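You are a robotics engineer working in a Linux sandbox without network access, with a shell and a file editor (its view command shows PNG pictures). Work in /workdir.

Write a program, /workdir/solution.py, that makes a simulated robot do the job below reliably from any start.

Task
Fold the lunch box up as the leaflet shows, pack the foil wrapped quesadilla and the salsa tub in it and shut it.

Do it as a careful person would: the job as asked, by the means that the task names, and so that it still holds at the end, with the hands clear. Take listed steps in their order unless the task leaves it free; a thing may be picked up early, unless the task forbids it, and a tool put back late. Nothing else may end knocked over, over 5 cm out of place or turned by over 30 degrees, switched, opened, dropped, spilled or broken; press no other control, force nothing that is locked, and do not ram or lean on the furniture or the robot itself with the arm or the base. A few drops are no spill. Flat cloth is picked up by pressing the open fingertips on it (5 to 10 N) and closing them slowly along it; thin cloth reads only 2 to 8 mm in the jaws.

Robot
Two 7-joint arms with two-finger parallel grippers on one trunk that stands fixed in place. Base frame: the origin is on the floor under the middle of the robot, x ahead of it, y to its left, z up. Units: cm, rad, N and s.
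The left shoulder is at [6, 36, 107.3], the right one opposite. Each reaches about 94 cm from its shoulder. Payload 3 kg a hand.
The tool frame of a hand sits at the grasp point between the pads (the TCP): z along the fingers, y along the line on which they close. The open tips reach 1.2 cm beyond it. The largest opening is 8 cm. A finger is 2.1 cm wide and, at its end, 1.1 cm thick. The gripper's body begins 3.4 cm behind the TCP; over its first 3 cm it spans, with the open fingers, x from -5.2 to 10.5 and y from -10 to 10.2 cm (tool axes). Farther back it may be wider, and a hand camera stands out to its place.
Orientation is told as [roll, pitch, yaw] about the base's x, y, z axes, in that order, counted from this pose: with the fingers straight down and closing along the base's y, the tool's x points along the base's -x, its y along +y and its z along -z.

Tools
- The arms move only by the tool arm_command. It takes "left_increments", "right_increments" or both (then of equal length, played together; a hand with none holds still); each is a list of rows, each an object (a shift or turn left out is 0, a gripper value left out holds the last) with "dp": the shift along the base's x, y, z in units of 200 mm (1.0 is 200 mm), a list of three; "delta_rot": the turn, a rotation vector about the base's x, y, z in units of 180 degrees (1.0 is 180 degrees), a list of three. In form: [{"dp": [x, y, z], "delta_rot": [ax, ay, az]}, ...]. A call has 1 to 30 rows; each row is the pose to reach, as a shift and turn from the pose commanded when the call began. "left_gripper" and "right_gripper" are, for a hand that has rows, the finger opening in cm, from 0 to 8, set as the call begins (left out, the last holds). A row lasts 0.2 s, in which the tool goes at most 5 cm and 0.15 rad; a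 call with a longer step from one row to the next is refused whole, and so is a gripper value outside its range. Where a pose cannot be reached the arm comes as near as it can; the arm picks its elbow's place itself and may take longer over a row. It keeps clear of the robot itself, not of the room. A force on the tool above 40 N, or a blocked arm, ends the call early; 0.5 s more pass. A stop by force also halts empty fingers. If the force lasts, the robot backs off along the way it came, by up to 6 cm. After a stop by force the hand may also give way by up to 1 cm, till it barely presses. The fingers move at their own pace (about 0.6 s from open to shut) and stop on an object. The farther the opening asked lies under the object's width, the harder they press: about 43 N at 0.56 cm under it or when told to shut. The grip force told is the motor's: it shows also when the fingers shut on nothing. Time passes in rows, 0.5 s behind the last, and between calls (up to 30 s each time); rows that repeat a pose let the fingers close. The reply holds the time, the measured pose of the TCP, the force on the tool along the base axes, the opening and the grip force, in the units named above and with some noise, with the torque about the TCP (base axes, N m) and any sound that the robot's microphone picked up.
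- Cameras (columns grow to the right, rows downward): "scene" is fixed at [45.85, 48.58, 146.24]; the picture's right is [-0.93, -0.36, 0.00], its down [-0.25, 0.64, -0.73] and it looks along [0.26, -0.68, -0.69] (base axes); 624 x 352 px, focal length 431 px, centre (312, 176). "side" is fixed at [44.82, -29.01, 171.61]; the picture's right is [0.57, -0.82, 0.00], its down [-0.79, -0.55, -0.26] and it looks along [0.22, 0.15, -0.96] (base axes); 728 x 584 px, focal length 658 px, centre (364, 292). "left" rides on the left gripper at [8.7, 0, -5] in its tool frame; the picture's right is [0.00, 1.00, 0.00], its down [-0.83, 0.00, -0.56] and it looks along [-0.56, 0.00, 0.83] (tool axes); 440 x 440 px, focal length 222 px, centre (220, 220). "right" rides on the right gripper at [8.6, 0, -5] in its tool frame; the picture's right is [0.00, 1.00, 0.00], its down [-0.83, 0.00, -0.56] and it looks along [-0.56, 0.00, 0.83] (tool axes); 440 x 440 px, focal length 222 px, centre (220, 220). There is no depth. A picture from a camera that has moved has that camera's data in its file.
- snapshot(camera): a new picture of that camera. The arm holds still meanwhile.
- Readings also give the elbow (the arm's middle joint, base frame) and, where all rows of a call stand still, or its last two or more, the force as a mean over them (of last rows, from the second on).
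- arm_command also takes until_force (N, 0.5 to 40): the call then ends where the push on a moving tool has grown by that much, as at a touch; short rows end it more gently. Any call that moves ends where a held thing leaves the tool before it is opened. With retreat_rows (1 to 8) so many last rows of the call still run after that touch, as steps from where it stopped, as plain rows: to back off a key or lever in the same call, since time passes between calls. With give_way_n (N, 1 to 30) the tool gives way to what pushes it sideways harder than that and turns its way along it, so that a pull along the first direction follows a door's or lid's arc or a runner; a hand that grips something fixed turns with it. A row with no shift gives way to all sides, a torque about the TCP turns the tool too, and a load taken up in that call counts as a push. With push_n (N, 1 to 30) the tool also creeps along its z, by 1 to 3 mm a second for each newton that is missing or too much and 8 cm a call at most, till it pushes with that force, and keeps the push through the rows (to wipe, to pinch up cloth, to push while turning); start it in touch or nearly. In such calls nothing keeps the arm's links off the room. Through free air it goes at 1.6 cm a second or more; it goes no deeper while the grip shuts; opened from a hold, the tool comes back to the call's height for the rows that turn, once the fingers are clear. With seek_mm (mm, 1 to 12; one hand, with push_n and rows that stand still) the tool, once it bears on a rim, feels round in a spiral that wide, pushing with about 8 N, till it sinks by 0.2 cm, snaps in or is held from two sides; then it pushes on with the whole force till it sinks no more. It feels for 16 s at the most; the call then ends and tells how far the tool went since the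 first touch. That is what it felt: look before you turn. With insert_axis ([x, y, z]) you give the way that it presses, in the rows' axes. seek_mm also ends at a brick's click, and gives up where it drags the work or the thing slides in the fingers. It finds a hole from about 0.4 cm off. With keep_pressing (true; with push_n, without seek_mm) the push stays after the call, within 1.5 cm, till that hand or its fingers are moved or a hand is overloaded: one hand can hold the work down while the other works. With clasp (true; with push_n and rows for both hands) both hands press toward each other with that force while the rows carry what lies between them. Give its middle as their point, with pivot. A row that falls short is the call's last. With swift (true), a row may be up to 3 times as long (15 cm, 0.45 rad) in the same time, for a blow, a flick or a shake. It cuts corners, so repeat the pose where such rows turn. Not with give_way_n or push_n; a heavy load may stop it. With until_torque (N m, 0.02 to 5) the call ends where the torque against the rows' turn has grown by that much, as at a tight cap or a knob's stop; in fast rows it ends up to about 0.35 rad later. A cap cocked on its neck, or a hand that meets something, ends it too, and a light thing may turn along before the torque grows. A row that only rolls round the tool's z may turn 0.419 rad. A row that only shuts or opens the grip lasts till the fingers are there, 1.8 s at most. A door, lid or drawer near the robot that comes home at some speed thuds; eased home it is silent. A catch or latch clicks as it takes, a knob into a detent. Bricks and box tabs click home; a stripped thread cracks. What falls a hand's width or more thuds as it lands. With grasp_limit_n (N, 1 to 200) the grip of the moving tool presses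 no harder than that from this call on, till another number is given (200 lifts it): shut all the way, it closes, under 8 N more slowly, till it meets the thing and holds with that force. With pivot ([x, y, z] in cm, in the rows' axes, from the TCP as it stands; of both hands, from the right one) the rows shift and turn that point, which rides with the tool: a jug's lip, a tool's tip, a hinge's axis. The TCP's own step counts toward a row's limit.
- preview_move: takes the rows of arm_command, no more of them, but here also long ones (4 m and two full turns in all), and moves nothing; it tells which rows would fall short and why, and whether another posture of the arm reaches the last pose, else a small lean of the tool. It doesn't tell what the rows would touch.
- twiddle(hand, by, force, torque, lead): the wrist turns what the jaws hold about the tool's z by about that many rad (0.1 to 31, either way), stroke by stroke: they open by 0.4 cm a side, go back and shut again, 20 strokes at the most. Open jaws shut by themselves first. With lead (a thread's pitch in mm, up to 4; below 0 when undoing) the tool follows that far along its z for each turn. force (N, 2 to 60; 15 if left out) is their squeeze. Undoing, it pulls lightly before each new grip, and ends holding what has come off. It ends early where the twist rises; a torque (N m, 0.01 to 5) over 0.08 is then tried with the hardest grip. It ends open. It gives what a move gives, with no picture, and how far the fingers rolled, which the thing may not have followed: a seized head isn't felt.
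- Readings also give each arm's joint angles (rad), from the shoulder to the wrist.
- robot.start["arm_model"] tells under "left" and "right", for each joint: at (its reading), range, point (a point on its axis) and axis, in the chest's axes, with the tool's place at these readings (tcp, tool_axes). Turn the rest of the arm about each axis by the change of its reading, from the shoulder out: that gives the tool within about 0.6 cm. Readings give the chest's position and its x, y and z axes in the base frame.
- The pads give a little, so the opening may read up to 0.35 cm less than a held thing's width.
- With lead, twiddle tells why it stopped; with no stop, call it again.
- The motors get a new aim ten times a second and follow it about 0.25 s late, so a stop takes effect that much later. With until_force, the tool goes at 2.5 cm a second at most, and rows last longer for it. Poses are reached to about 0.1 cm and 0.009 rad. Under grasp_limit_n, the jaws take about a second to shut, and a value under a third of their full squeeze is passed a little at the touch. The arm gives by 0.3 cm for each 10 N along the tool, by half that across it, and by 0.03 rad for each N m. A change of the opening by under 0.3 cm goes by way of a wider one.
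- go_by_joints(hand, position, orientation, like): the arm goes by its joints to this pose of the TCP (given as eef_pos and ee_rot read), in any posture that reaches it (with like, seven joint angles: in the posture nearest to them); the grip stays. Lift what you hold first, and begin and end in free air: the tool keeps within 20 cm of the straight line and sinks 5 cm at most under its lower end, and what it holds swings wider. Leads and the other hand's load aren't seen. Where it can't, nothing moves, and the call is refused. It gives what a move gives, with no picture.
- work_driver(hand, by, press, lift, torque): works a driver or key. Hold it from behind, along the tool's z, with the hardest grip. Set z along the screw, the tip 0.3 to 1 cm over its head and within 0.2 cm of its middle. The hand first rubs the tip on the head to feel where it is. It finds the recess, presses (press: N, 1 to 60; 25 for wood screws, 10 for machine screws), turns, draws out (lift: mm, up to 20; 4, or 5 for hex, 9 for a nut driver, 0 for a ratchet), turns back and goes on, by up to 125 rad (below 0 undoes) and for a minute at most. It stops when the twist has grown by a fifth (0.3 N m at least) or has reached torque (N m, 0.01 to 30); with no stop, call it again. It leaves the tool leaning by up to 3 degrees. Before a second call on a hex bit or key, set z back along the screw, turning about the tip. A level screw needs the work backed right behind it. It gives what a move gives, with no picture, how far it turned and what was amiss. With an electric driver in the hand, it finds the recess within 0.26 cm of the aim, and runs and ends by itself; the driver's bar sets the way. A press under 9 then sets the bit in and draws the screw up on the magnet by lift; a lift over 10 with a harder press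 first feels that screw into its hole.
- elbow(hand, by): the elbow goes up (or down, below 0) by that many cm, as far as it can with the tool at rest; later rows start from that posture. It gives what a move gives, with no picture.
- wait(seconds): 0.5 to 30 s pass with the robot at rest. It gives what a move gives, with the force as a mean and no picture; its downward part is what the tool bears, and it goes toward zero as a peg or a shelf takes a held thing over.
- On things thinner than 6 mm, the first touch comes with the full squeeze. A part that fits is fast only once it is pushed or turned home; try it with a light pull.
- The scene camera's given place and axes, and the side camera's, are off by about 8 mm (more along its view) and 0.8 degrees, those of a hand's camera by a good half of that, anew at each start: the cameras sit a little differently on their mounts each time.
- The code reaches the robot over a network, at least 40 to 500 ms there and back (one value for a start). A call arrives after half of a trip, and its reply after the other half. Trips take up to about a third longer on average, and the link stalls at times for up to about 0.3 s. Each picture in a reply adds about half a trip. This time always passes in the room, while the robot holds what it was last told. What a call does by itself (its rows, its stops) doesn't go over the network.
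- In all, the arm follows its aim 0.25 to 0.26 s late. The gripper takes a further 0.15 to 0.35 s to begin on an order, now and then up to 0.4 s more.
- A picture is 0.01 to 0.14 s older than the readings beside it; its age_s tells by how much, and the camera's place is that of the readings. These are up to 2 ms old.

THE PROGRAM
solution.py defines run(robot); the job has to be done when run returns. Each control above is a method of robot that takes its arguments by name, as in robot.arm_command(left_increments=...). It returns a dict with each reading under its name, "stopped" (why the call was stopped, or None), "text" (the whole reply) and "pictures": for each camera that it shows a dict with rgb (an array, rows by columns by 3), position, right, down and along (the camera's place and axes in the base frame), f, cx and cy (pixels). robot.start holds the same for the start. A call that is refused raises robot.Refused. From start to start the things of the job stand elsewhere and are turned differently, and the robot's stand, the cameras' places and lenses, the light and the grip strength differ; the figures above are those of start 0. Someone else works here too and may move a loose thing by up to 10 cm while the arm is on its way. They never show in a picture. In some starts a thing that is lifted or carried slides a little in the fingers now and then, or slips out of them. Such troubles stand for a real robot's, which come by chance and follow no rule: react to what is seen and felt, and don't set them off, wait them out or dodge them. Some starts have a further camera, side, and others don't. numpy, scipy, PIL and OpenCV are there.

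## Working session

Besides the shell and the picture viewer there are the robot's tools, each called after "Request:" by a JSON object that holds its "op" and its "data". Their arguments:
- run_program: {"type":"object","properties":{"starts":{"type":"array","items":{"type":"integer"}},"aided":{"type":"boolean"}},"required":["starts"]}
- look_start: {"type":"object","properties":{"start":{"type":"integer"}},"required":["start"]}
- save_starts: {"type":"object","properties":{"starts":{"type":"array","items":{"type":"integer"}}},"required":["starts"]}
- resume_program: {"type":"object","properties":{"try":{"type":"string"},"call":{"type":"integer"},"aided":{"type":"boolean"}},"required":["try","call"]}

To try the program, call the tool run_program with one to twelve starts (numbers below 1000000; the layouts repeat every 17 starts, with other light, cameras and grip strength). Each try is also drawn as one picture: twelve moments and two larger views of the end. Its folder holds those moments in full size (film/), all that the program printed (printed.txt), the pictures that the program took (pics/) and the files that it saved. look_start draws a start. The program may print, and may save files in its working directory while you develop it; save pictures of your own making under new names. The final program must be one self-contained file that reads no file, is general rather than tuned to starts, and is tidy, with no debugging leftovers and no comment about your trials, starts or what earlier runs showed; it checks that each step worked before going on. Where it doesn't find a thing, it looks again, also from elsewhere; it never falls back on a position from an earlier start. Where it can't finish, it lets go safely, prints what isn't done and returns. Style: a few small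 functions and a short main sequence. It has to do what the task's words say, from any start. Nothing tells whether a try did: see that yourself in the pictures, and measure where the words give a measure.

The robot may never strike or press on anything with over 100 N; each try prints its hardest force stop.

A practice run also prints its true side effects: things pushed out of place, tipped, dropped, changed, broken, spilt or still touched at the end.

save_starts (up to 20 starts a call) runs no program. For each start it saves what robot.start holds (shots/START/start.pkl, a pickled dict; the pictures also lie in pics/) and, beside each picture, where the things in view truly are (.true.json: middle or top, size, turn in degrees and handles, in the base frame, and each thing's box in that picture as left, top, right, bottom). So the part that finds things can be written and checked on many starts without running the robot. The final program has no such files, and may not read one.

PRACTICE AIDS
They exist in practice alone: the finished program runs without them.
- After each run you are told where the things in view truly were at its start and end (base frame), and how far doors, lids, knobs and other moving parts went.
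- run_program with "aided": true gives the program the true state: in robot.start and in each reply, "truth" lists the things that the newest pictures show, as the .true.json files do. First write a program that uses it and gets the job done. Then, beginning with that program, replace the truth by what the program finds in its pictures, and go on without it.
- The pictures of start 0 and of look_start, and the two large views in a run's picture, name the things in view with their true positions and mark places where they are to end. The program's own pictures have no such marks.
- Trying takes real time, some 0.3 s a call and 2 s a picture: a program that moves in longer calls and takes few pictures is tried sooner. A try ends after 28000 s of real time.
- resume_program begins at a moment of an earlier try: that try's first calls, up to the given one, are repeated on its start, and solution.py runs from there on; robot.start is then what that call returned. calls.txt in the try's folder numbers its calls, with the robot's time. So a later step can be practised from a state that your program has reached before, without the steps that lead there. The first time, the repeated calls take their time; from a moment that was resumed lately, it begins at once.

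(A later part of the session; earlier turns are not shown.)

```bash
cd /workdir; cat dev/lib.py
```

```text
import numpy as np, cv2, pickle
from scipy.spatial.transform import Rotation as Rot
from scipy.optimize import least_squares
np.set_printoptions(precision=2, suppress=True, linewidth=200)
LOG = open('log.txt', 'w')
def say(*a): print(*a, file=LOG, flush=True)
DOWN = np.diag([-1., 1., -1.])
def rot(axis, deg):
    a = np.asarray(axis, float); return Rot.from_rotvec(a/np.linalg.norm(a)*np.radians(deg)).as_matrix()
X, Y, Z = np.eye(3)
class Halt(Exception): pass
class Rig:
    def __init__(s, robot):
        s.robot = robot; s.r = robot.start; s.cmd = {}; s.n = 0; s.truth = {}
        for h in ('left', 'right'): s.cmd[h] = s.meas(h)
        s.note(s.r)
    def note(s, r):
        t = r.get('truth')
        if t:
            if isinstance(t, dict): t = t.get('things', t)
            for x in t: s.truth[x['name']] = x
            s.fresh = {x['name'] for x in t}
    def meas(s, h):
        return np.array(s.r[h+'_eef_pos'], float), Rot.from_euler('xyz', s.r[h+'_ee_rot']).as_matrix() @ DOWN
    def force(s, h): return np.array(s.r[h+'_contact_force'])
    def rows(s, paths, step=4.5, turn=0.14):
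        hands = list(paths); n = max(len(p) for p in paths.values())
        cur = {h: s.cmd[h] for h in hands}; out = {h: [] for h in hands}
        for i in range(n):
            nxt = {h: paths[h][min(i, len(paths[h])-1)] for h in hands}
            rv = {h: Rot.from_matrix(nxt[h][1] @ cur[h][1].T).as_rotvec() for h in hands}
            k = int(np.ceil(max(1, *[max(np.linalg.norm(nxt[h][0]-cur[h][0])/step, np.linalg.norm(rv[h])/turn) for h in hands])))
            for j in range(1, k+1):
                for h in hands:
                    out[h].append((cur[h][0]+(nxt[h][0]-cur[h][0])*j/k, Rot.from_rotvec(rv[h]*j/k).as_matrix() @ cur[h][1]))
            cur = nxt
        return out
    def move(s, left=None, right=None, step=4.5, turn=0.14, grip=None, soft=False, **kw):
        paths = {h: ([p] if isinstance(p, tuple) else p) for h, p in (('left', left), ('right', right)) if p is not None}
        rows = s.rows(paths, step, turn); n = len(next(iter(rows.values())))
        for i in range(0, n, 30):
            a = dict(kw)
            for h in rows:
                p0, R0 = s.cmd[h]
                a[h+'_increments'] = [dict(dp=((p-p0)/20).tolist(), delta_rot=(Rot.from_matrix(R @ R0.T).as_rotvec()/np.pi).tolist()) for p, R in rows[h][i:i+30]]
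                if grip is not None and i == 0:
                    g = grip.get(h) if isinstance(grip, dict) else grip
                    if g is not None: a[h+'_gripper'] = g
            s.r = s.robot.arm_command(**a); s.n += 1; s.note(s.r)
            for h in rows: s.cmd[h] = rows[h][i:i+30][-1]
            extra = [l for l in s.r['text'].split('\n') if ':' not in l[:22] and not l.startswith(('left_', 'right_', 'stops so far')) and 'joints allow' not in l and l]
            if extra and not s.r['stopped']: say('   NOTE', ' '.join(extra)[:400])
            for h in ('left', 'right'):
                off = np.linalg.norm(s.meas(h)[0]-s.cmd[h][0])
                if s.r['stopped'] or (h in rows and ('push_n' in kw or 'give_way_n' in kw or extra)):
                    if h in rows and extra and not s.r['stopped']: say('   short by', s.meas(h)[0]-s.cmd[h][0], 'q', np.array(s.r[h+'_joint angles']))
                    s.cmd[h] = s.meas(h)
            bad = any('out of reach' in l for l in extra) or s.r['stopped']
            if s.r['stopped']: say('   STOP', s.r['stopped'][:160])
            if bad and not soft: s.log('HALT'); raise Halt
            if bad: return False
        return True
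    def log(s, tag='', hands='lr', B=None):
        o = f'[{s.n}] {tag}:'
        f = lambda v, n=2: ' '.join(f'{x:.{n}f}' for x in v)
        for h in ('left', 'right'):
            if h[0] not in hands: continue
            p, R = s.meas(h); F = s.force(h); d = p-s.cmd[h][0]
            if not hasattr(s, 'last'): s.last = {}
            if h in s.last and np.linalg.norm(p-s.last[h]) < .05 and np.linalg.norm(F) < 2: continue
            s.last[h] = p
            e = np.degrees(np.linalg.norm(Rot.from_matrix(R @ s.cmd[h][1].T).as_rotvec()))
            if B: p, F, d = B.local(p), B.R.T @ F, B.R.T @ d
            o += f' {h[0]}[{f(p)}] F[{f(F,1)}] g{s.r[h+"_finger_gap"]:.2f}' + (f' e[{f(d)}] {e:.1f}d' if np.linalg.norm(d) > .15 or e > 1 else '')
        for h in ('left', 'right'):
            q = s.r[h+'_joint angles']
            if abs(q[4]) > 2.4 or q[5] < -.4: o += f' q{h[0]}[{f(q,1)}]'
        say(o + s.astr())
    def astr(s):
        if not s.truth: return ''
        ab = lambda n: ''.join(w[0] for w in n[10:].split()).upper() if n != 'lunch box lid' else 'LID'
        b = s.truth['lunch box']
        return ' | ' + ' '.join(f"{ab(n)}={t['now']:.0f}{'' if n in s.fresh else '?'}" for n, t in sorted(s.truth.items()) if 'now' in t and abs(t['now']) > 1.5) + f" @{b['centre'][0]},{b['centre'][1]},{b['yaw']:.0f}" + (f" tilt{b['tilt']}" if b['tilt'] else '')
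    def snap(s, cam, name=None):
        r = s.robot.snapshot(camera=cam); s.n += 1; s.note(r); p = r['pictures'][cam]
        if name: pickle.dump(p, open(name+'.pkl', 'wb'))
        return p
class Box:
    def __init__(s, c, yaw, z=74.0, k=1):
        s.o = np.array([c[0], c[1], z]); s.R = rot(Z, yaw) @ np.diag([k, 1, 1]); s.yaw = yaw; s.k = k
    def side(s, k): return Box(s.o, s.yaw, s.o[2], k)
    def moved(s, u, v): return Box(s.o+s.R @ [u, v, 0], s.yaw, s.o[2], s.k)
    def pose(s, p, R, tip=(0, 0, 1.2)):
        Rw = s.R @ R
        return s.o + s.R @ np.asarray(p, float) - Rw @ np.asarray(tip, float), Rw @ np.diag([1, s.k, 1])
    def local(s, p): return s.R.T @ (np.asarray(p) - s.o)
def hand(cam, lean=0., roll=0.):
    """box-frame orientation; cam: azimuth (deg) of the camera side; lean>0: wrist leans away from the camera side"""
    return rot(Z, cam+180) @ rot(Y, lean) @ rot(X, roll) @ DOWN
def truebox(g):
    t = g.truth['lunch box']; return Box(t['centre'], t['yaw'])
def hold(g, h, n=4, **kw): return g.move(**{h: [g.cmd[h]]*n}, **kw)
def shift(g, h, d, **kw): return g.move(**{h: (g.cmd[h][0]+np.asarray(d, float), g.cmd[h][1])}, **kw)

def sind(a): return np.sin(np.radians(a))
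def cosd(a): return np.cos(np.radians(a))
class Crease:
    """2-D frame across a crease: s outward along the table, w up."""
    def __init__(s, B, at, out, cam):
        s.B = B; s.at = np.array([at[0], at[1], 0.]); s.e = np.array([out[0], out[1], 0.]); s.R0 = hand(cam)
        s.k = np.sign(s.R0[:, 1] @ s.e)
    def pose(s, x, w, tilt, side=0., depth=1.2):
        """the tool point (side outward, depth along the fingers) at (x, w); tilt>0: wrist leans inward"""
        return s.B.pose(s.at+s.e*x+Z*w, rot(np.cross(s.e, Z), tilt) @ s.R0, (0, s.k*side, depth))
DN = [0, 0, -1]
def info(g, h, C):
    p, R = g.meas(h); e = C.B.R @ C.e
    say('     tilt %.2f' % np.degrees(np.arcsin(R[:, 2] @ e)), 'torque %.2f' % (np.array(g.r[h+'_wrist_torque']) @ np.cross(e, Z)), 'gf', g.r[h+'_grasp_force'], 't', g.r['time_s'])
def lowest(R, gap=0.):
    """how far the fingertips reach below the TCP"""
    return -1.2*R[2, 2]+0.9*abs(R[2, 0])+(gap/2+1.1)*abs(R[2, 1])
def stand(B, u, v, w, R, gap=0.):
    """pose with the middle of the tips over (u, v) and their lowest point at w"""
    p, Rw = B.pose((u, v, 0), R); p[2] = B.o[2]+w+lowest(Rw, gap); return p, Rw
def sync(g, h): g.cmd[h] = g.meas(h)
def exact(g, h, pose, tol=0.07, **kw):
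    g.move(**{h: pose}, **kw); pose = pose[-1] if isinstance(pose, list) else pose
    if np.linalg.norm(g.meas(h)[0]-pose[0]) > tol: sync(g, h); g.move(**{h: pose})
def nudge(g, h, d, n=3):
    p, R = g.cmd[h]; return g.move(**{h: [(p+d, R)]*n})
def press(g, h, P=20, above=0.5):
    """from just above the card: down, then as deep as gives P, with no push sideways"""
    shift(g, h, -Z*(above+P/50), step=0.2)
    for i in range(3):
        e = g.force(h)-Z*P
        if np.abs(e).max() < 2.2: break
        nudge(g, h, np.clip(e/[50, 50, 32], -.4, .4))
def pad_on(g, h, C, r, tilt=-4):
    """the outer pad down on the table and against the edge"""
    w = 0.03-1.1*sind(tilt)
    exact(g, h, [C.pose(r+0.7, 3, tilt, 4), C.pose(r+0.7, w+0.2, tilt, 4)], grip=8)
    exact(g, h, [C.pose(r+0.6, w, tilt, 4), C.pose(r-0.4, w, tilt, 4)], step=0.3)
def pad_bear(g, h, C, N=5):
    e = C.B.R @ C.e
    for i in range(4):
        F = g.force(h) @ e if i else 0
        if F > N-1.5: return True
        nudge(g, h, -e*(N-F)/25, 4)
    return False
def arc(g, h, C, r, angles, bow=0.35, roll=lambda a: 0):
    """carry the pad's edge on a circle about the crease, from where it bears"""
    p, R = g.cmd[h]; e = C.B.R @ C.e; T = np.array([0, C.k*4, 1.2]); q = p+R @ T; path = []
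    for a in angles:
        rr = r-bow*min(1, a/12); R1 = rot(np.cross(e, Z), roll(a)) @ R
        path.append((q+e*(rr*cosd(a)-r)+Z*rr*sind(a)-R1 @ (T-[0, 0, np.clip((a-20)/30, 0, 1)]), R1))
    return path
def preview(g, **paths):
    a = {}
    for h, rows in paths.items():
        p0, R0 = g.cmd[h]
        a[h+'_increments'] = [dict(dp=((p-p0)/20).tolist(), delta_rot=(Rot.from_matrix(R @ R0.T).as_rotvec()/np.pi).tolist()) for p, R in rows]
    return g.robot.preview_move(**a)['text']
def feasible(g, L, Rr):
    """each hand comes in from its own side"""
    t = preview(g, left=[(L[0]+[0, 20, 8], L[1]), (L[0]+[0, 20, 8], L[1]), L], right=[(Rr[0]+[0, -10, 8], Rr[1]), Rr, Rr])
    return t

def chain(g, h, q):
    """tool place, tool axes, Jacobian and elbow for these joint angles"""
    m = g.robot.start['arm_model'][h]; R = np.eye(3); t = np.array(g.robot.start['chest position'], float); A = []; P = []
    for a, p, d in zip(np.array(m['axis']), np.array(m['point']), q-m['at']):
        A.append(R @ a); P.append(R @ p+t); r = rot(a, np.degrees(d)); t = t+R @ (p-r @ p); R = R @ r
    tcp = R @ m['tcp']+t; A = np.array(A)
    return tcp, R @ np.array(m['tool_axes']).T, np.c_[np.cross(A, tcp-P), 20*A].T, P[3]
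def posture(g, h, pose, inward=0., bend=.6):
    """joint angles for a pose with the elbow up, or that many cm toward the other arm"""
    p, R = pose; k = 1 if h == 'left' else -1; lo, hi = np.array(g.robot.start['arm_model'][h]['range']).T
    az = np.arctan2(p[1]-36*k, p[0]-6); q7 = (k*(np.arctan2(R[1, 0], R[0, 0])-az)+np.pi+3.93) % (2*np.pi)-3.93
    q0 = np.array([-k*az, .3, 0, 2.2, 0, bend, q7]); side = k*np.array([np.sin(az), -np.cos(az), 0])
    def cost(q):
        tcp, axes, _, elbow = chain(g, h, q)
        return np.r_[tcp-p, 20*Rot.from_matrix(axes @ R.T).as_rotvec(), .2*((elbow-[6, 36*k, 0]) @ side-inward), .05*(q-q0)]
    return least_squares(cost, np.clip(q0, lo+.1, hi-.1), bounds=(lo+.05, hi-.05), xtol=1e-4, ftol=1e-4).x
def joints_to(g, h, pose, inward=0.):
    like = posture(g, h, pose, *np.atleast_1d(inward))
    g.r = g.robot.go_by_joints(hand=h, position=pose[0].tolist(), orientation=Rot.from_matrix(pose[1] @ DOWN).as_euler('xyz').tolist(), like=like.tolist())
    g.n += 1; g.note(g.r); sync(g, h)
    if g.r['stopped'] or np.abs(like-g.r[h+'_joint angles']).max() > .2: say('   J', h, np.array(g.r[h+'_joint angles']), 'like', like, g.r['stopped'])
def margin(g, h, pose, d):
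    """how far this pose can be shifted along d before the robot objects"""
    rows = [(pose[0]+np.asarray(d, float)*k, pose[1]) for k in range(0, 12)]
    t = preview(g, **{h: rows}); i = t.find('row'); say('   margin', t[i:i+130].replace('\n', ' ') if 'short' in t else 'all ok')
def fly(g, h, pose, inward=0., up=12, grip=None):
    """up, by joints to above the pose, and down to it"""
    top = pose[0][2]+up; p, R = g.cmd[h]
    if p[2] < top-.5: g.move(**{h: (np.r_[p[:2], top], R)})
    if grip is not None and abs(g.r[h+'_finger_gap']-grip) > .3: hold(g, h, 2, grip=grip)
    joints_to(g, h, (np.r_[pose[0][:2], top], pose[1]), inward)
    if up: g.move(**{h: pose})
```

```bash
cd /workdir; cat dev/drag.py dev/s2.py dev/s3.py
```

```text
def wrap(a): return (a+180) % 360-180
PAIRS = [((-10.3, 7.5), (10.3, 7.5))]
def drag(g, B, T, P=7, gain=1.25):
    a = np.clip(wrap(T.yaw-B.yaw)*gain, -70, 70)
    az = lambda p: B.yaw+np.degrees(np.arctan2(p[0][1]-p[1][1], p[0][0]-p[1][0]))
    pair = min([p[::k] for p in PAIRS for k in (1, -1)], key=lambda p: abs(wrap(az(p)-90+a/2)))
    c = np.array([0, 4., 0]); c0 = B.o+B.R @ c; d = (T.o+T.R @ c-c0)*gain
    def at(f, w):
        Bf = Box(c0+d*f-rot(Z, B.yaw+a*f) @ c, B.yaw+a*f)
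        return {h: Bf.pose((*p, w), hand(az(pair)-B.yaw+k)) for h, p, k in zip(('left', 'right'), pair, (0, 180))}
    g.move(**at(0, 6), grip=0); g.move(**at(0, 0.7), step=2)
    g.move(**{h: [g.cmd[h]]*5 for h in g.cmd}, push_n=P)
    w = {h: g.cmd[h][0][2]-at(0, 0)[h][0][2] for h in g.cmd}
    g.move(**{h: [at(f, w[h])[h] for f in np.linspace(0, 1, 8)[1:]] for h in g.cmd}, step=1.0, soft=True); g.log(f'dragged {a:.0f} {d}')
    while g.meas('left')[0][2] < 78: g.move(**{h: [(g.cmd[h][0]+Z*d, g.cmd[h][1]) for d in (.2, .5, 1.5, 6)] for h in g.cmd}, soft=True)
def place(g, T):
    for i in range(6):
        B = truebox(g)
        if abs(wrap(T.yaw-B.yaw)) < 4 and np.linalg.norm(T.o-B.o) < 1.5: break
        drag(g, B, T)
def pad_path(C, L, gap, steps):
    """steps: (flap angle, outward roll, overlap, bite)"""
    out = []
    for a, ro, o, bite in steps:
        r = L-bite
        if a < 90-ro: x, w = r*cosd(a)+.15*sind(a)-o*sind(ro), .15+r*sind(a)-.15*cosd(a)-o*cosd(ro)
        else: x, w = (r-o)*cosd(a)+.15*sind(a), .15+(r-o)*sind(a)-.15*cosd(a)
        out.append(C.pose(x, w, -ro, gap/2))
    return out
def wall_grip(B, u, fold, tilt=0., depth=2.2, cam=180, lean=None):
    lean = LEAN if lean is None else lean
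    """closed fingers on the front wall; the floor may be tipped up about the back crease"""
    c = np.array([u, 5.27-10.54*cosd(tilt), .15+10.54*sind(tilt)]); a = fold+tilt
    return B.pose(c+(4.93-depth)*np.array([0, -cosd(a), sind(a)]), rot(X, 90-a) @ hand(cam, lean))
def reseat(g, h, pose):
    g.move(**{h: [pose]*2}, grip=1.0); exact(g, h, pose); g.move(**{h: [pose]*2}, grip=0)
U0, LEAN, IN = -6.1, -8, -7
def front_up(g, ro=17, G=7, L=4.93):
    B = truebox(g); C = Crease(B, (U0, -5.27), (0, -1), 180); C.R0 = hand(180, LEAN); H = hand(0, -6)
    fly(g, 'left', C.pose(L+1.5, 4, -ro, G/2), IN, 6, G); fly(g, 'right', stand(B, 6, 5.8, 4, H), -7, 4, 8)
    exact(g, 'right', stand(B, 6, 5.8, 0.8, H))
    exact(g, 'left', pad_path(C, L, G, [(0, ro, 1.2, -1.5), (0, ro, 1.2, -.6), (0, ro, 1.2, .4)]), step=0.5)
    press(g, 'right', 26); g.log('held', B=B)
    B = B.moved(0, .5); C = Crease(B, (U0, -5.27), (0, -1), 180); C.R0 = hand(180, LEAN)
    g.move(left=pad_path(C, L, G, [(a, ro, np.interp(a, (25, 60), (1.2, 2.2)), np.interp(a, (0, 12, 40), (0, .2, .1))) for a in (3, 7, 12, 18, 25, 32, 39, 46, 53, 60, 67)]), step=1.0); g.log('up', B=B)
    for gap in (4.5, 2, 0):
        g.move(left=pad_path(C, L, max(gap, .3), [(69, ro, 2.2, 0)]), grip=gap)
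    g.log('gripped', B=B); return B
def tip_floor(g, B):
    H = hand(270, 30)
    shift(g, 'right', Z*1.6, step=.5); g.move(right=[stand(B, 11.4, 12, 3, hand(0)), stand(B, 11.4, 12, 3, H), stand(B, 11.4, 7.8, 1.5, H)])
    exact(g, 'right', stand(B, 11.4, 7.8, .8, H)); press(g, 'right', 14)
    g.move(left=[wall_grip(B, U0, 69-t, t) for t in range(0, 69, 4)], step=1.5); g.log('tipped', B=B)
    g.move(left=[wall_grip(B, U0, 69-t, t) for t in range(60, 19, -5)], step=1.5)
    shift(g, 'right', Z*1.6, step=.5); g.move(right=[stand(B, 11.4, 10, 8, H), stand(B, 11.4, 20, 14, H)])
    g.move(left=[wall_grip(B, U0, a, t) for a, t in ((65, 5), (80, 2.5), (88, 2))]); reseat(g, 'left', wall_grip(B, U0, 90)); g.log('seated', B=B)
    g.move(left=[wall_grip(B, U0, a) for a in (95, 100, 105, 110, 114, 118)], step=1.5); g.log('swung', B=B)
    g.move(left=[wall_grip(B, U0, a) for a in range(112, 71, -8)]); let_go(g, 'left')
def carry(g, h, d):
    p, R = g.cmd[h]; g.move(**{h: [(p+Z*.3, R), (p+d+Z*.3, R), (p+d, R)]}, step=2.5)
def let_go(g, h, up=6, gap=2.5):
    g.move(**{h: [g.cmd[h]]*2}, grip=gap); shift(g, h, -g.cmd[h][1][:, 2]*up)
def pin(g, h, B, P=20, inward=0):
    H = hand(180, -8)
    fly(g, h, stand(B, -17, 0, 4, H), inward, 7, 6); exact(g, h, stand(B, -17, 0, .8, H)); press(g, h, P)
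def tip_arc(B, v0, k, u, steps, H):
    """closed fingertips over the crease at v0 whose flap lies toward k; steps: (angle, radius)"""
    return [B.pose((u, v0+k*(r*cosd(a)+.15*sind(a)), .15+r*sind(a)-.15*cosd(a)), H, (-k*np.sign(H[1, 0]), 0, 1.2)) for a, r in steps]
def lid_over(g, B, u=3.5):
    H = hand(270, 20)
    def edge(a, o, back=0):
        return B.pose(np.array([u, 5.27+back+19.7*cosd(a), .15+19.7*sind(a)])+o*H[:, 2], H, (-np.sign(H[1, 0]), 0, 1.2))
    a0 = int(g.truth['lunch box back wall']['now'])
    o0 = min(4, 19.7*sind(a0)-1.5); ov = lambda a: np.interp(a, (a0, 70), (o0, 2))
    fly(g, 'right', edge(a0, -3, 1.5), 0, 5, 0); g.move(right=edge(a0, o0, 1.5))
    g.move(right=[edge(a, ov(a)) for a in range(a0, 56, 5)], step=2.5); g.log('lid 55', B=B)
    g.move(right=[edge(a, ov(a)) for a in range(60, 71, 5)], step=2.5); g.log('lid 70', B=B)
    rad = lambda a: np.interp(a, (75, 110, 140), (17.7, 16, 12))
    g.move(right=tip_arc(B, 5.27, 1, u, [(a, rad(a)) for a in range(75, 141, 5)], H), step=2.5); g.log('lid 140', B=B)
    g.move(right=tip_arc(B, 5.27, 1, u, [(146, 12)], H), step=.5); g.log('lid 147', B=B)
    g.move(right=tip_arc(B, 5.27, 1, u, [(a, rad(a)) for a in range(140, 64, -5)]+[(65, 23)], H), step=3); g.log('lid free', B=B)

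def unpin(g, h): shift(g, h, Z*1.6, step=.5); shift(g, h, Z*9)
def take_wall(g, h, B, lean, u=-5.3, inward=0):
    """B is mirrored so that this hand is on its left"""
    P = lambda a, d=2.2: wall_grip(B, u, a, depth=d, lean=lean)
    d = B.R @ [0, -1.2, 0]; Q = lambda depth: (P(88, depth)[0]+d, P(88)[1])
    fly(g, h, Q(-1), inward, 2, 6); g.move(**{h: Q(2.2)}, step=2)
    g.move(**{h: [P(88)]*2}, grip=3); g.move(**{h: [P(88)]*2}, grip=0); g.log('taken', B=B)
def to_work(g, T):
    B = truebox(g); fly(g, 'right', (np.array([50, -32, 98.]), rot(Z, -90) @ hand(0)), 6, 0); take_wall(g, 'left', B, -4, inward=-7)
    P = lambda b, z: (lambda p, R: (p+Z*z, R))(*wall_grip(b, -5.3, 88, lean=-4))
    g.move(left=[P(B, .4), P(T, .4)], step=2.5); g.move(left=P(T, 0), step=.3); let_go(g, 'left'); g.log('carried', B=T)
def ear_frame(s, wall, a):
    R = rot(X, s*wall); c = np.array([8, s*5.27, .15]); return c, R @ rot(-Y, a)
def ear_pose(B, s, wall, a, r, z, H, gap):
    c, R = ear_frame(s, wall, a); n = R[:, 2]; q = c+R @ [r, s*z, -.15]
    V = np.array([(x, 0 if gap else y*(1.1+.41*d), -d) for x in (-1, 1) for y in (-1, 1) for d in (0, 2)]) @ H.T
    return B.pose(q-n*(V @ n).max(), H, (0, -np.sign(H[:, 1] @ n)*gap/2, 1.2))
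def ears(g, h, B, top=135, inward=0):
    def back(a, G=7):
        H = hand(-np.interp(a, (0, 85), (0, 85)), -np.interp(a, (0, 60, 110), (29, 17, 5)), np.interp(a, (0, 60, 110), (5, 10, 18)))
        return ear_pose(B, 1, 72+10*cosd(a)*(a > 0), a, np.interp(a, (0, 40, 80, 100), (4.1, 3.6, 3.6, 3.9)), 2.2, H, G)
    p, R = back(-18); fly(g, h, (p+B.R @ [8, 0, 10], R), inward, 0, 7)
    g.move(**{h: [(p+B.R @ [5, 0, 3], R), (p+B.R @ [3, 0, 0], R), (p, R)]}, step=3); g.log('behind', B=B)
    g.move(**{h: [back(a) for a in range(-10, 51, 10)]}, step=1.2); g.log('back 50', B=B)
    g.move(**{h: [back(52, 7), back(54, 6), back(56, 4.5)]+[back(a, 4) for a in range(60, 91, 10)]}, step=1.2, grip=4); g.log('back 90', B=B)
    g.move(**{h: [back(a, 4) for a in range(100, top+1, 5)]}, step=1.2); g.log('back top', B=B)
    p, R = back(70, 4); g.move(**{h: [back(a, 4) for a in range(130, 69, -10)]+[(p+B.R @ [1, -1, 6], R)]}, step=2); g.log('back free', B=B)
    H = hand(270, 5, 20); front = lambda a: ear_pose(B, -1, 76+10*cosd(a)*(a > 0), a, 3.2, 2.0, H, 0)
    p, R = front(0); p = p+B.R @ [0, -1.2, 0]
    g.move(**{h: [(p+Z*6, R), (p, R)]+[front(a) for a in range(0, 51, 10)]}, grip=0, step=1.5); g.log('front 50', B=B)
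    g.move(**{h: [front(a) for a in range(60, 91, 10)]}, step=1.2); g.log('front 90', B=B)
    g.move(**{h: [front(a) for a in range(100, top+1, 5)]}, step=1.2); g.log('front top', B=B)
    p, R = front(70); g.move(**{h: [front(a) for a in range(130, 69, -10)]+[(p+Z*6, R)]}, step=2); g.log('front free', B=B)

def front_over(g, h, B, inward=-3):
    H = hand(270, -10); arc = lambda A: tip_arc(B, -5.27, -1, 6, [(a, np.interp(a, (60, 90), (3.4, 3.8))) for a in A], H)
    p, R = arc([60])[0]; p = p+B.R @ [0, -1.8, 0]; fly(g, h, (p, R), inward, 5, 0)
    g.move(**{h: arc(range(60, 133, 6))}, step=1.2); g.log('over', B=B)
    g.move(**{h: arc([141])}, step=.3); g.log('over more', B=B)
    g.move(**{h: arc(range(130, 69, -10))+[(p+B.R @ [3, 0, 5], R), (p+B.R @ [10, 0, 9], R)]}, step=2); g.log('over free', B=B)
def against(B, q, n, H, gap=0., reach=1.5):
    """the finger on the -n side of the hand touches the plane through q from the n side"""
    k = -np.sign(H[:, 1] @ n) if gap else 0
    V = np.array([(x, y*(1.1+.41*d) if y*k >= 0 else 0, -d) for x in (-1, 1) for y in (-1, 1) for d in (0, reach)]) @ H.T
    return B.pose(q+n*(-V @ n).max(), H, (0, k*gap/2, 1.2))
HU, HL = -5.2, -27
def grip_at(B, fold=82, depth=2.2): return wall_grip(B, HU, fold, depth=depth, lean=HL)
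def to_work(g, T):
    B = truebox(g); fly(g, 'right', (np.array([50, -32, 98.]), rot(Z, -90) @ hand(0)), 6, 0)
    P = lambda b, a, d=2.2, z=0: (lambda p, R: (p+Z*z, R))(*wall_grip(b, HU, a, depth=d, lean=-4))
    fly(g, 'left', P(B, 76, -1), -7, 2, 6); g.move(left=P(B, 76), step=2)
    g.move(left=[P(B, 76)]*2, grip=3); g.move(left=[P(B, 76)]*2, grip=0); g.log('taken', B=B)
    g.move(left=[P(B, 80, z=.4), P(T, 82, z=.4)], step=2.5); g.move(left=P(T, 82), step=.3)
    g.move(left=[g.cmd['left']]*2, grip=.9); exact(g, 'left', grip_at(T)); g.move(left=[grip_at(T)]*2, grip=0); g.log('carried', B=T)
def hand_over(g, h, o, B, inward):
    """B is mirrored so that the new holder h is on its left"""
    fly(g, h, grip_at(B, depth=-1), inward, 3, 2.5); exact(g, h, grip_at(B), step=2); g.move(**{h: [grip_at(B)]*2}, grip=0); g.log('both', B=B)
    let_go(g, o); g.log('over', B=B)
def ear_at(s, wall, a, r, z):
    c, R = ear_frame(s, wall, a); return c+R @ [r, s*z, -.15], -R[:, 2]
def front_ear(g, h, B, inward, top=145):
    H = hand(-20, -22); at = lambda a: against(B, *ear_at(-1, 82, a, 3.3, 2.2), H, reach=2)
    p, R = at(0); fly(g, h, (p-B.R @ Y*1.2, R), inward, 5, 0)
    g.move(**{h: [at(a) for a in range(0, 91, 10)]}, step=1.5); g.log('front 90', B=B)
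    g.move(**{h: [at(a) for a in range(97, top+1, 6)]}, step=1.2); g.log('front top', B=B)
    p, R = at(70); g.move(**{h: [at(a) for a in range(130, 69, -10)]+[(p-R[:, 2]*6, R)]}, step=2); g.log('front free', B=B)
def back_pose(B, a, G):
    H = hand(-np.interp(a, (0, 85), (0, 85)), -np.interp(a, (0, 60, 110), (32, 17, 5)), np.interp(a, (0, 60, 110), (0, 12, 25)))
    p, R = against(B, *ear_at(1, 70+10*cosd(a)*(a > 0), a, np.interp(a, (0, 40, 80, 100), (4.2, 3.7, 3.6, 3.9)), 2.2), H, G, 2)
    p[2] = max(p[2], B.o[2]+.9+lowest(R, G)); return p, R
def back_ear(g, h, B, top=145):
    back = lambda a, G=2.5: back_pose(B, a, G)
    p, R = back(-22, 7); g.move(**{h: [(p+B.R @ [6, -3, 6], R), (p+B.R @ [5, .7, 3], R), (p+B.R @ [2.5, .7, 0], R), (p+B.R @ [0, .7, 0], R)]}, step=3, grip=7); g.log('behind', B=B)
    g.move(**{h: [back(a, 7) for a in range(-10, 51, 10)]}, step=1.2); g.log('back 50', B=B)
    g.move(**{h: [back(52, 7), back(54, 5.5), back(56, 3.5)]+[back(a) for a in range(60, 91, 10)]}, step=1.2, grip=2.5); g.log('back 90', B=B)
    g.move(**{h: [back(a) for a in range(97, top+1, 6)]}, step=1.2); g.log('back top', B=B)
    p, R = back(70); g.move(**{h: [back(a) for a in range(130, 69, -10)]+[(p+B.R @ [2, -1, 6], R)]}, step=2); g.log('back free', B=B)
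def side_up(g, h, o, B, inward):
    def grip(f):
        p, R = grip_at(B, 78); return p+Z*3.5*f, B.R @ rot(-Y, 8*f) @ B.R.T @ R
    g.move(**{o: [grip(0), grip(1)]}, step=1); g.log('lifted', B=B)
    H0 = hand(0, -28); v = -3
    edge = lambda u, z, over: B.pose(np.array([u, v, z])+over*H0[:, 2], H0, (-np.sign(H0[0, 0]), 0, 1.2))
    arc = lambda a, over: edge(8.33+10.75*cosd(a), .15+10.75*sind(a), over)
    fly(g, h, edge(21, 6.3, -2), inward, 3, 0); g.move(**{h: [edge(21, 6.3, 3.5), edge(19.7, 6.3, 3.5)]}, step=2)
    F = np.linspace(0, 1, 8)
    g.move(**{h: [edge(19.5-2.9*f**1.5, 6.3+.8*f, 3.3) for f in F], o: [grip(1-f) for f in F]}, step=.7); g.log('level', B=B)
    g.move(**{h: [arc(a, np.interp(a, (40, 70), (3.3, 2))) for a in range(45, 71, 5)]}, step=1.5); g.log('flap 70', B=B)
    out = lambda a: (np.array([8.33+9*cosd(a)+.15*sind(a), -1.5, .15+9*sind(a)-.15*cosd(a)]), np.array([sind(a), 0, -cosd(a)]))
    H = lambda f: hand(-90*f, -28*(1-f), 20*f); F = np.linspace(0, 1, 13)
    g.move(**{h: [against(B, *out(72+16*f), H(f)) for f in F]}); g.move(**{o: grip_at(B, 90)}, turn=.05); g.log('flap 88', B=B)
def roll_over(g, h, B):
    H = hand(270, 0, 20); v = -1.5
    at = lambda b, r, c: (np.array([c[0]-r*sind(b)+.15*cosd(b), v, c[1]+r*cosd(b)+.15*sind(b)]), np.array([cosd(b), 0, sind(b)]))
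    g.move(**{h: [against(B, *at(b, 3.9, (8.2, 5.5)), H) for b in range(0, 51, 10)]}, step=1); g.log('b 50', B=B)
    k = -np.sign(H[0, 1]); pad = lambda u, z, gap, ro=18: B.pose((u, 0, z), hand(270, 0, ro), (0, k*gap/2, 1.2))
    g.move(**{h: [pad(6.2, 7.6, G) for G in (0, 2, 4, 5.5)]+[pad(5.6, 6.8, 5.5, 12), pad(5.2, 5.8, 5.5, 7)]}, grip=5.5, step=1.2); g.log('b 85', B=B)
    g.move(**{h: pad(5, 4.4, 5.5, 6)}, step=.5); g.log('b 105', B=B)
    g.move(**{h: [pad(5, 4.4, 3.7, 6)]*2+[pad(5, 2.8, 3.7, 6)]}, grip=3.7, step=.5); g.log('b 135', B=B)
    g.move(**{h: [pad(6.2, 2.2, 2.4, 6)]*2}, grip=2.4, step=.5); g.log('b 155', B=B)
    g.move(**{h: [pad(7.62, 1.9, 1, 5)]*2}, grip=0, step=.5, grasp_limit_n=15); g.log('pinch', B=B)
    g.move(**{h: [pad(7.62, 1.3, 1, 5)]}, step=.2); g.log('down', B=B)
    g.move(**{h: [pad(7.62, .7, 1, 5)]}, step=.2); g.log('down', B=B)
    g.move(**{h: [g.cmd[h]]*3}, grip=0, grasp_limit_n=200); g.log('hard', B=B)
```

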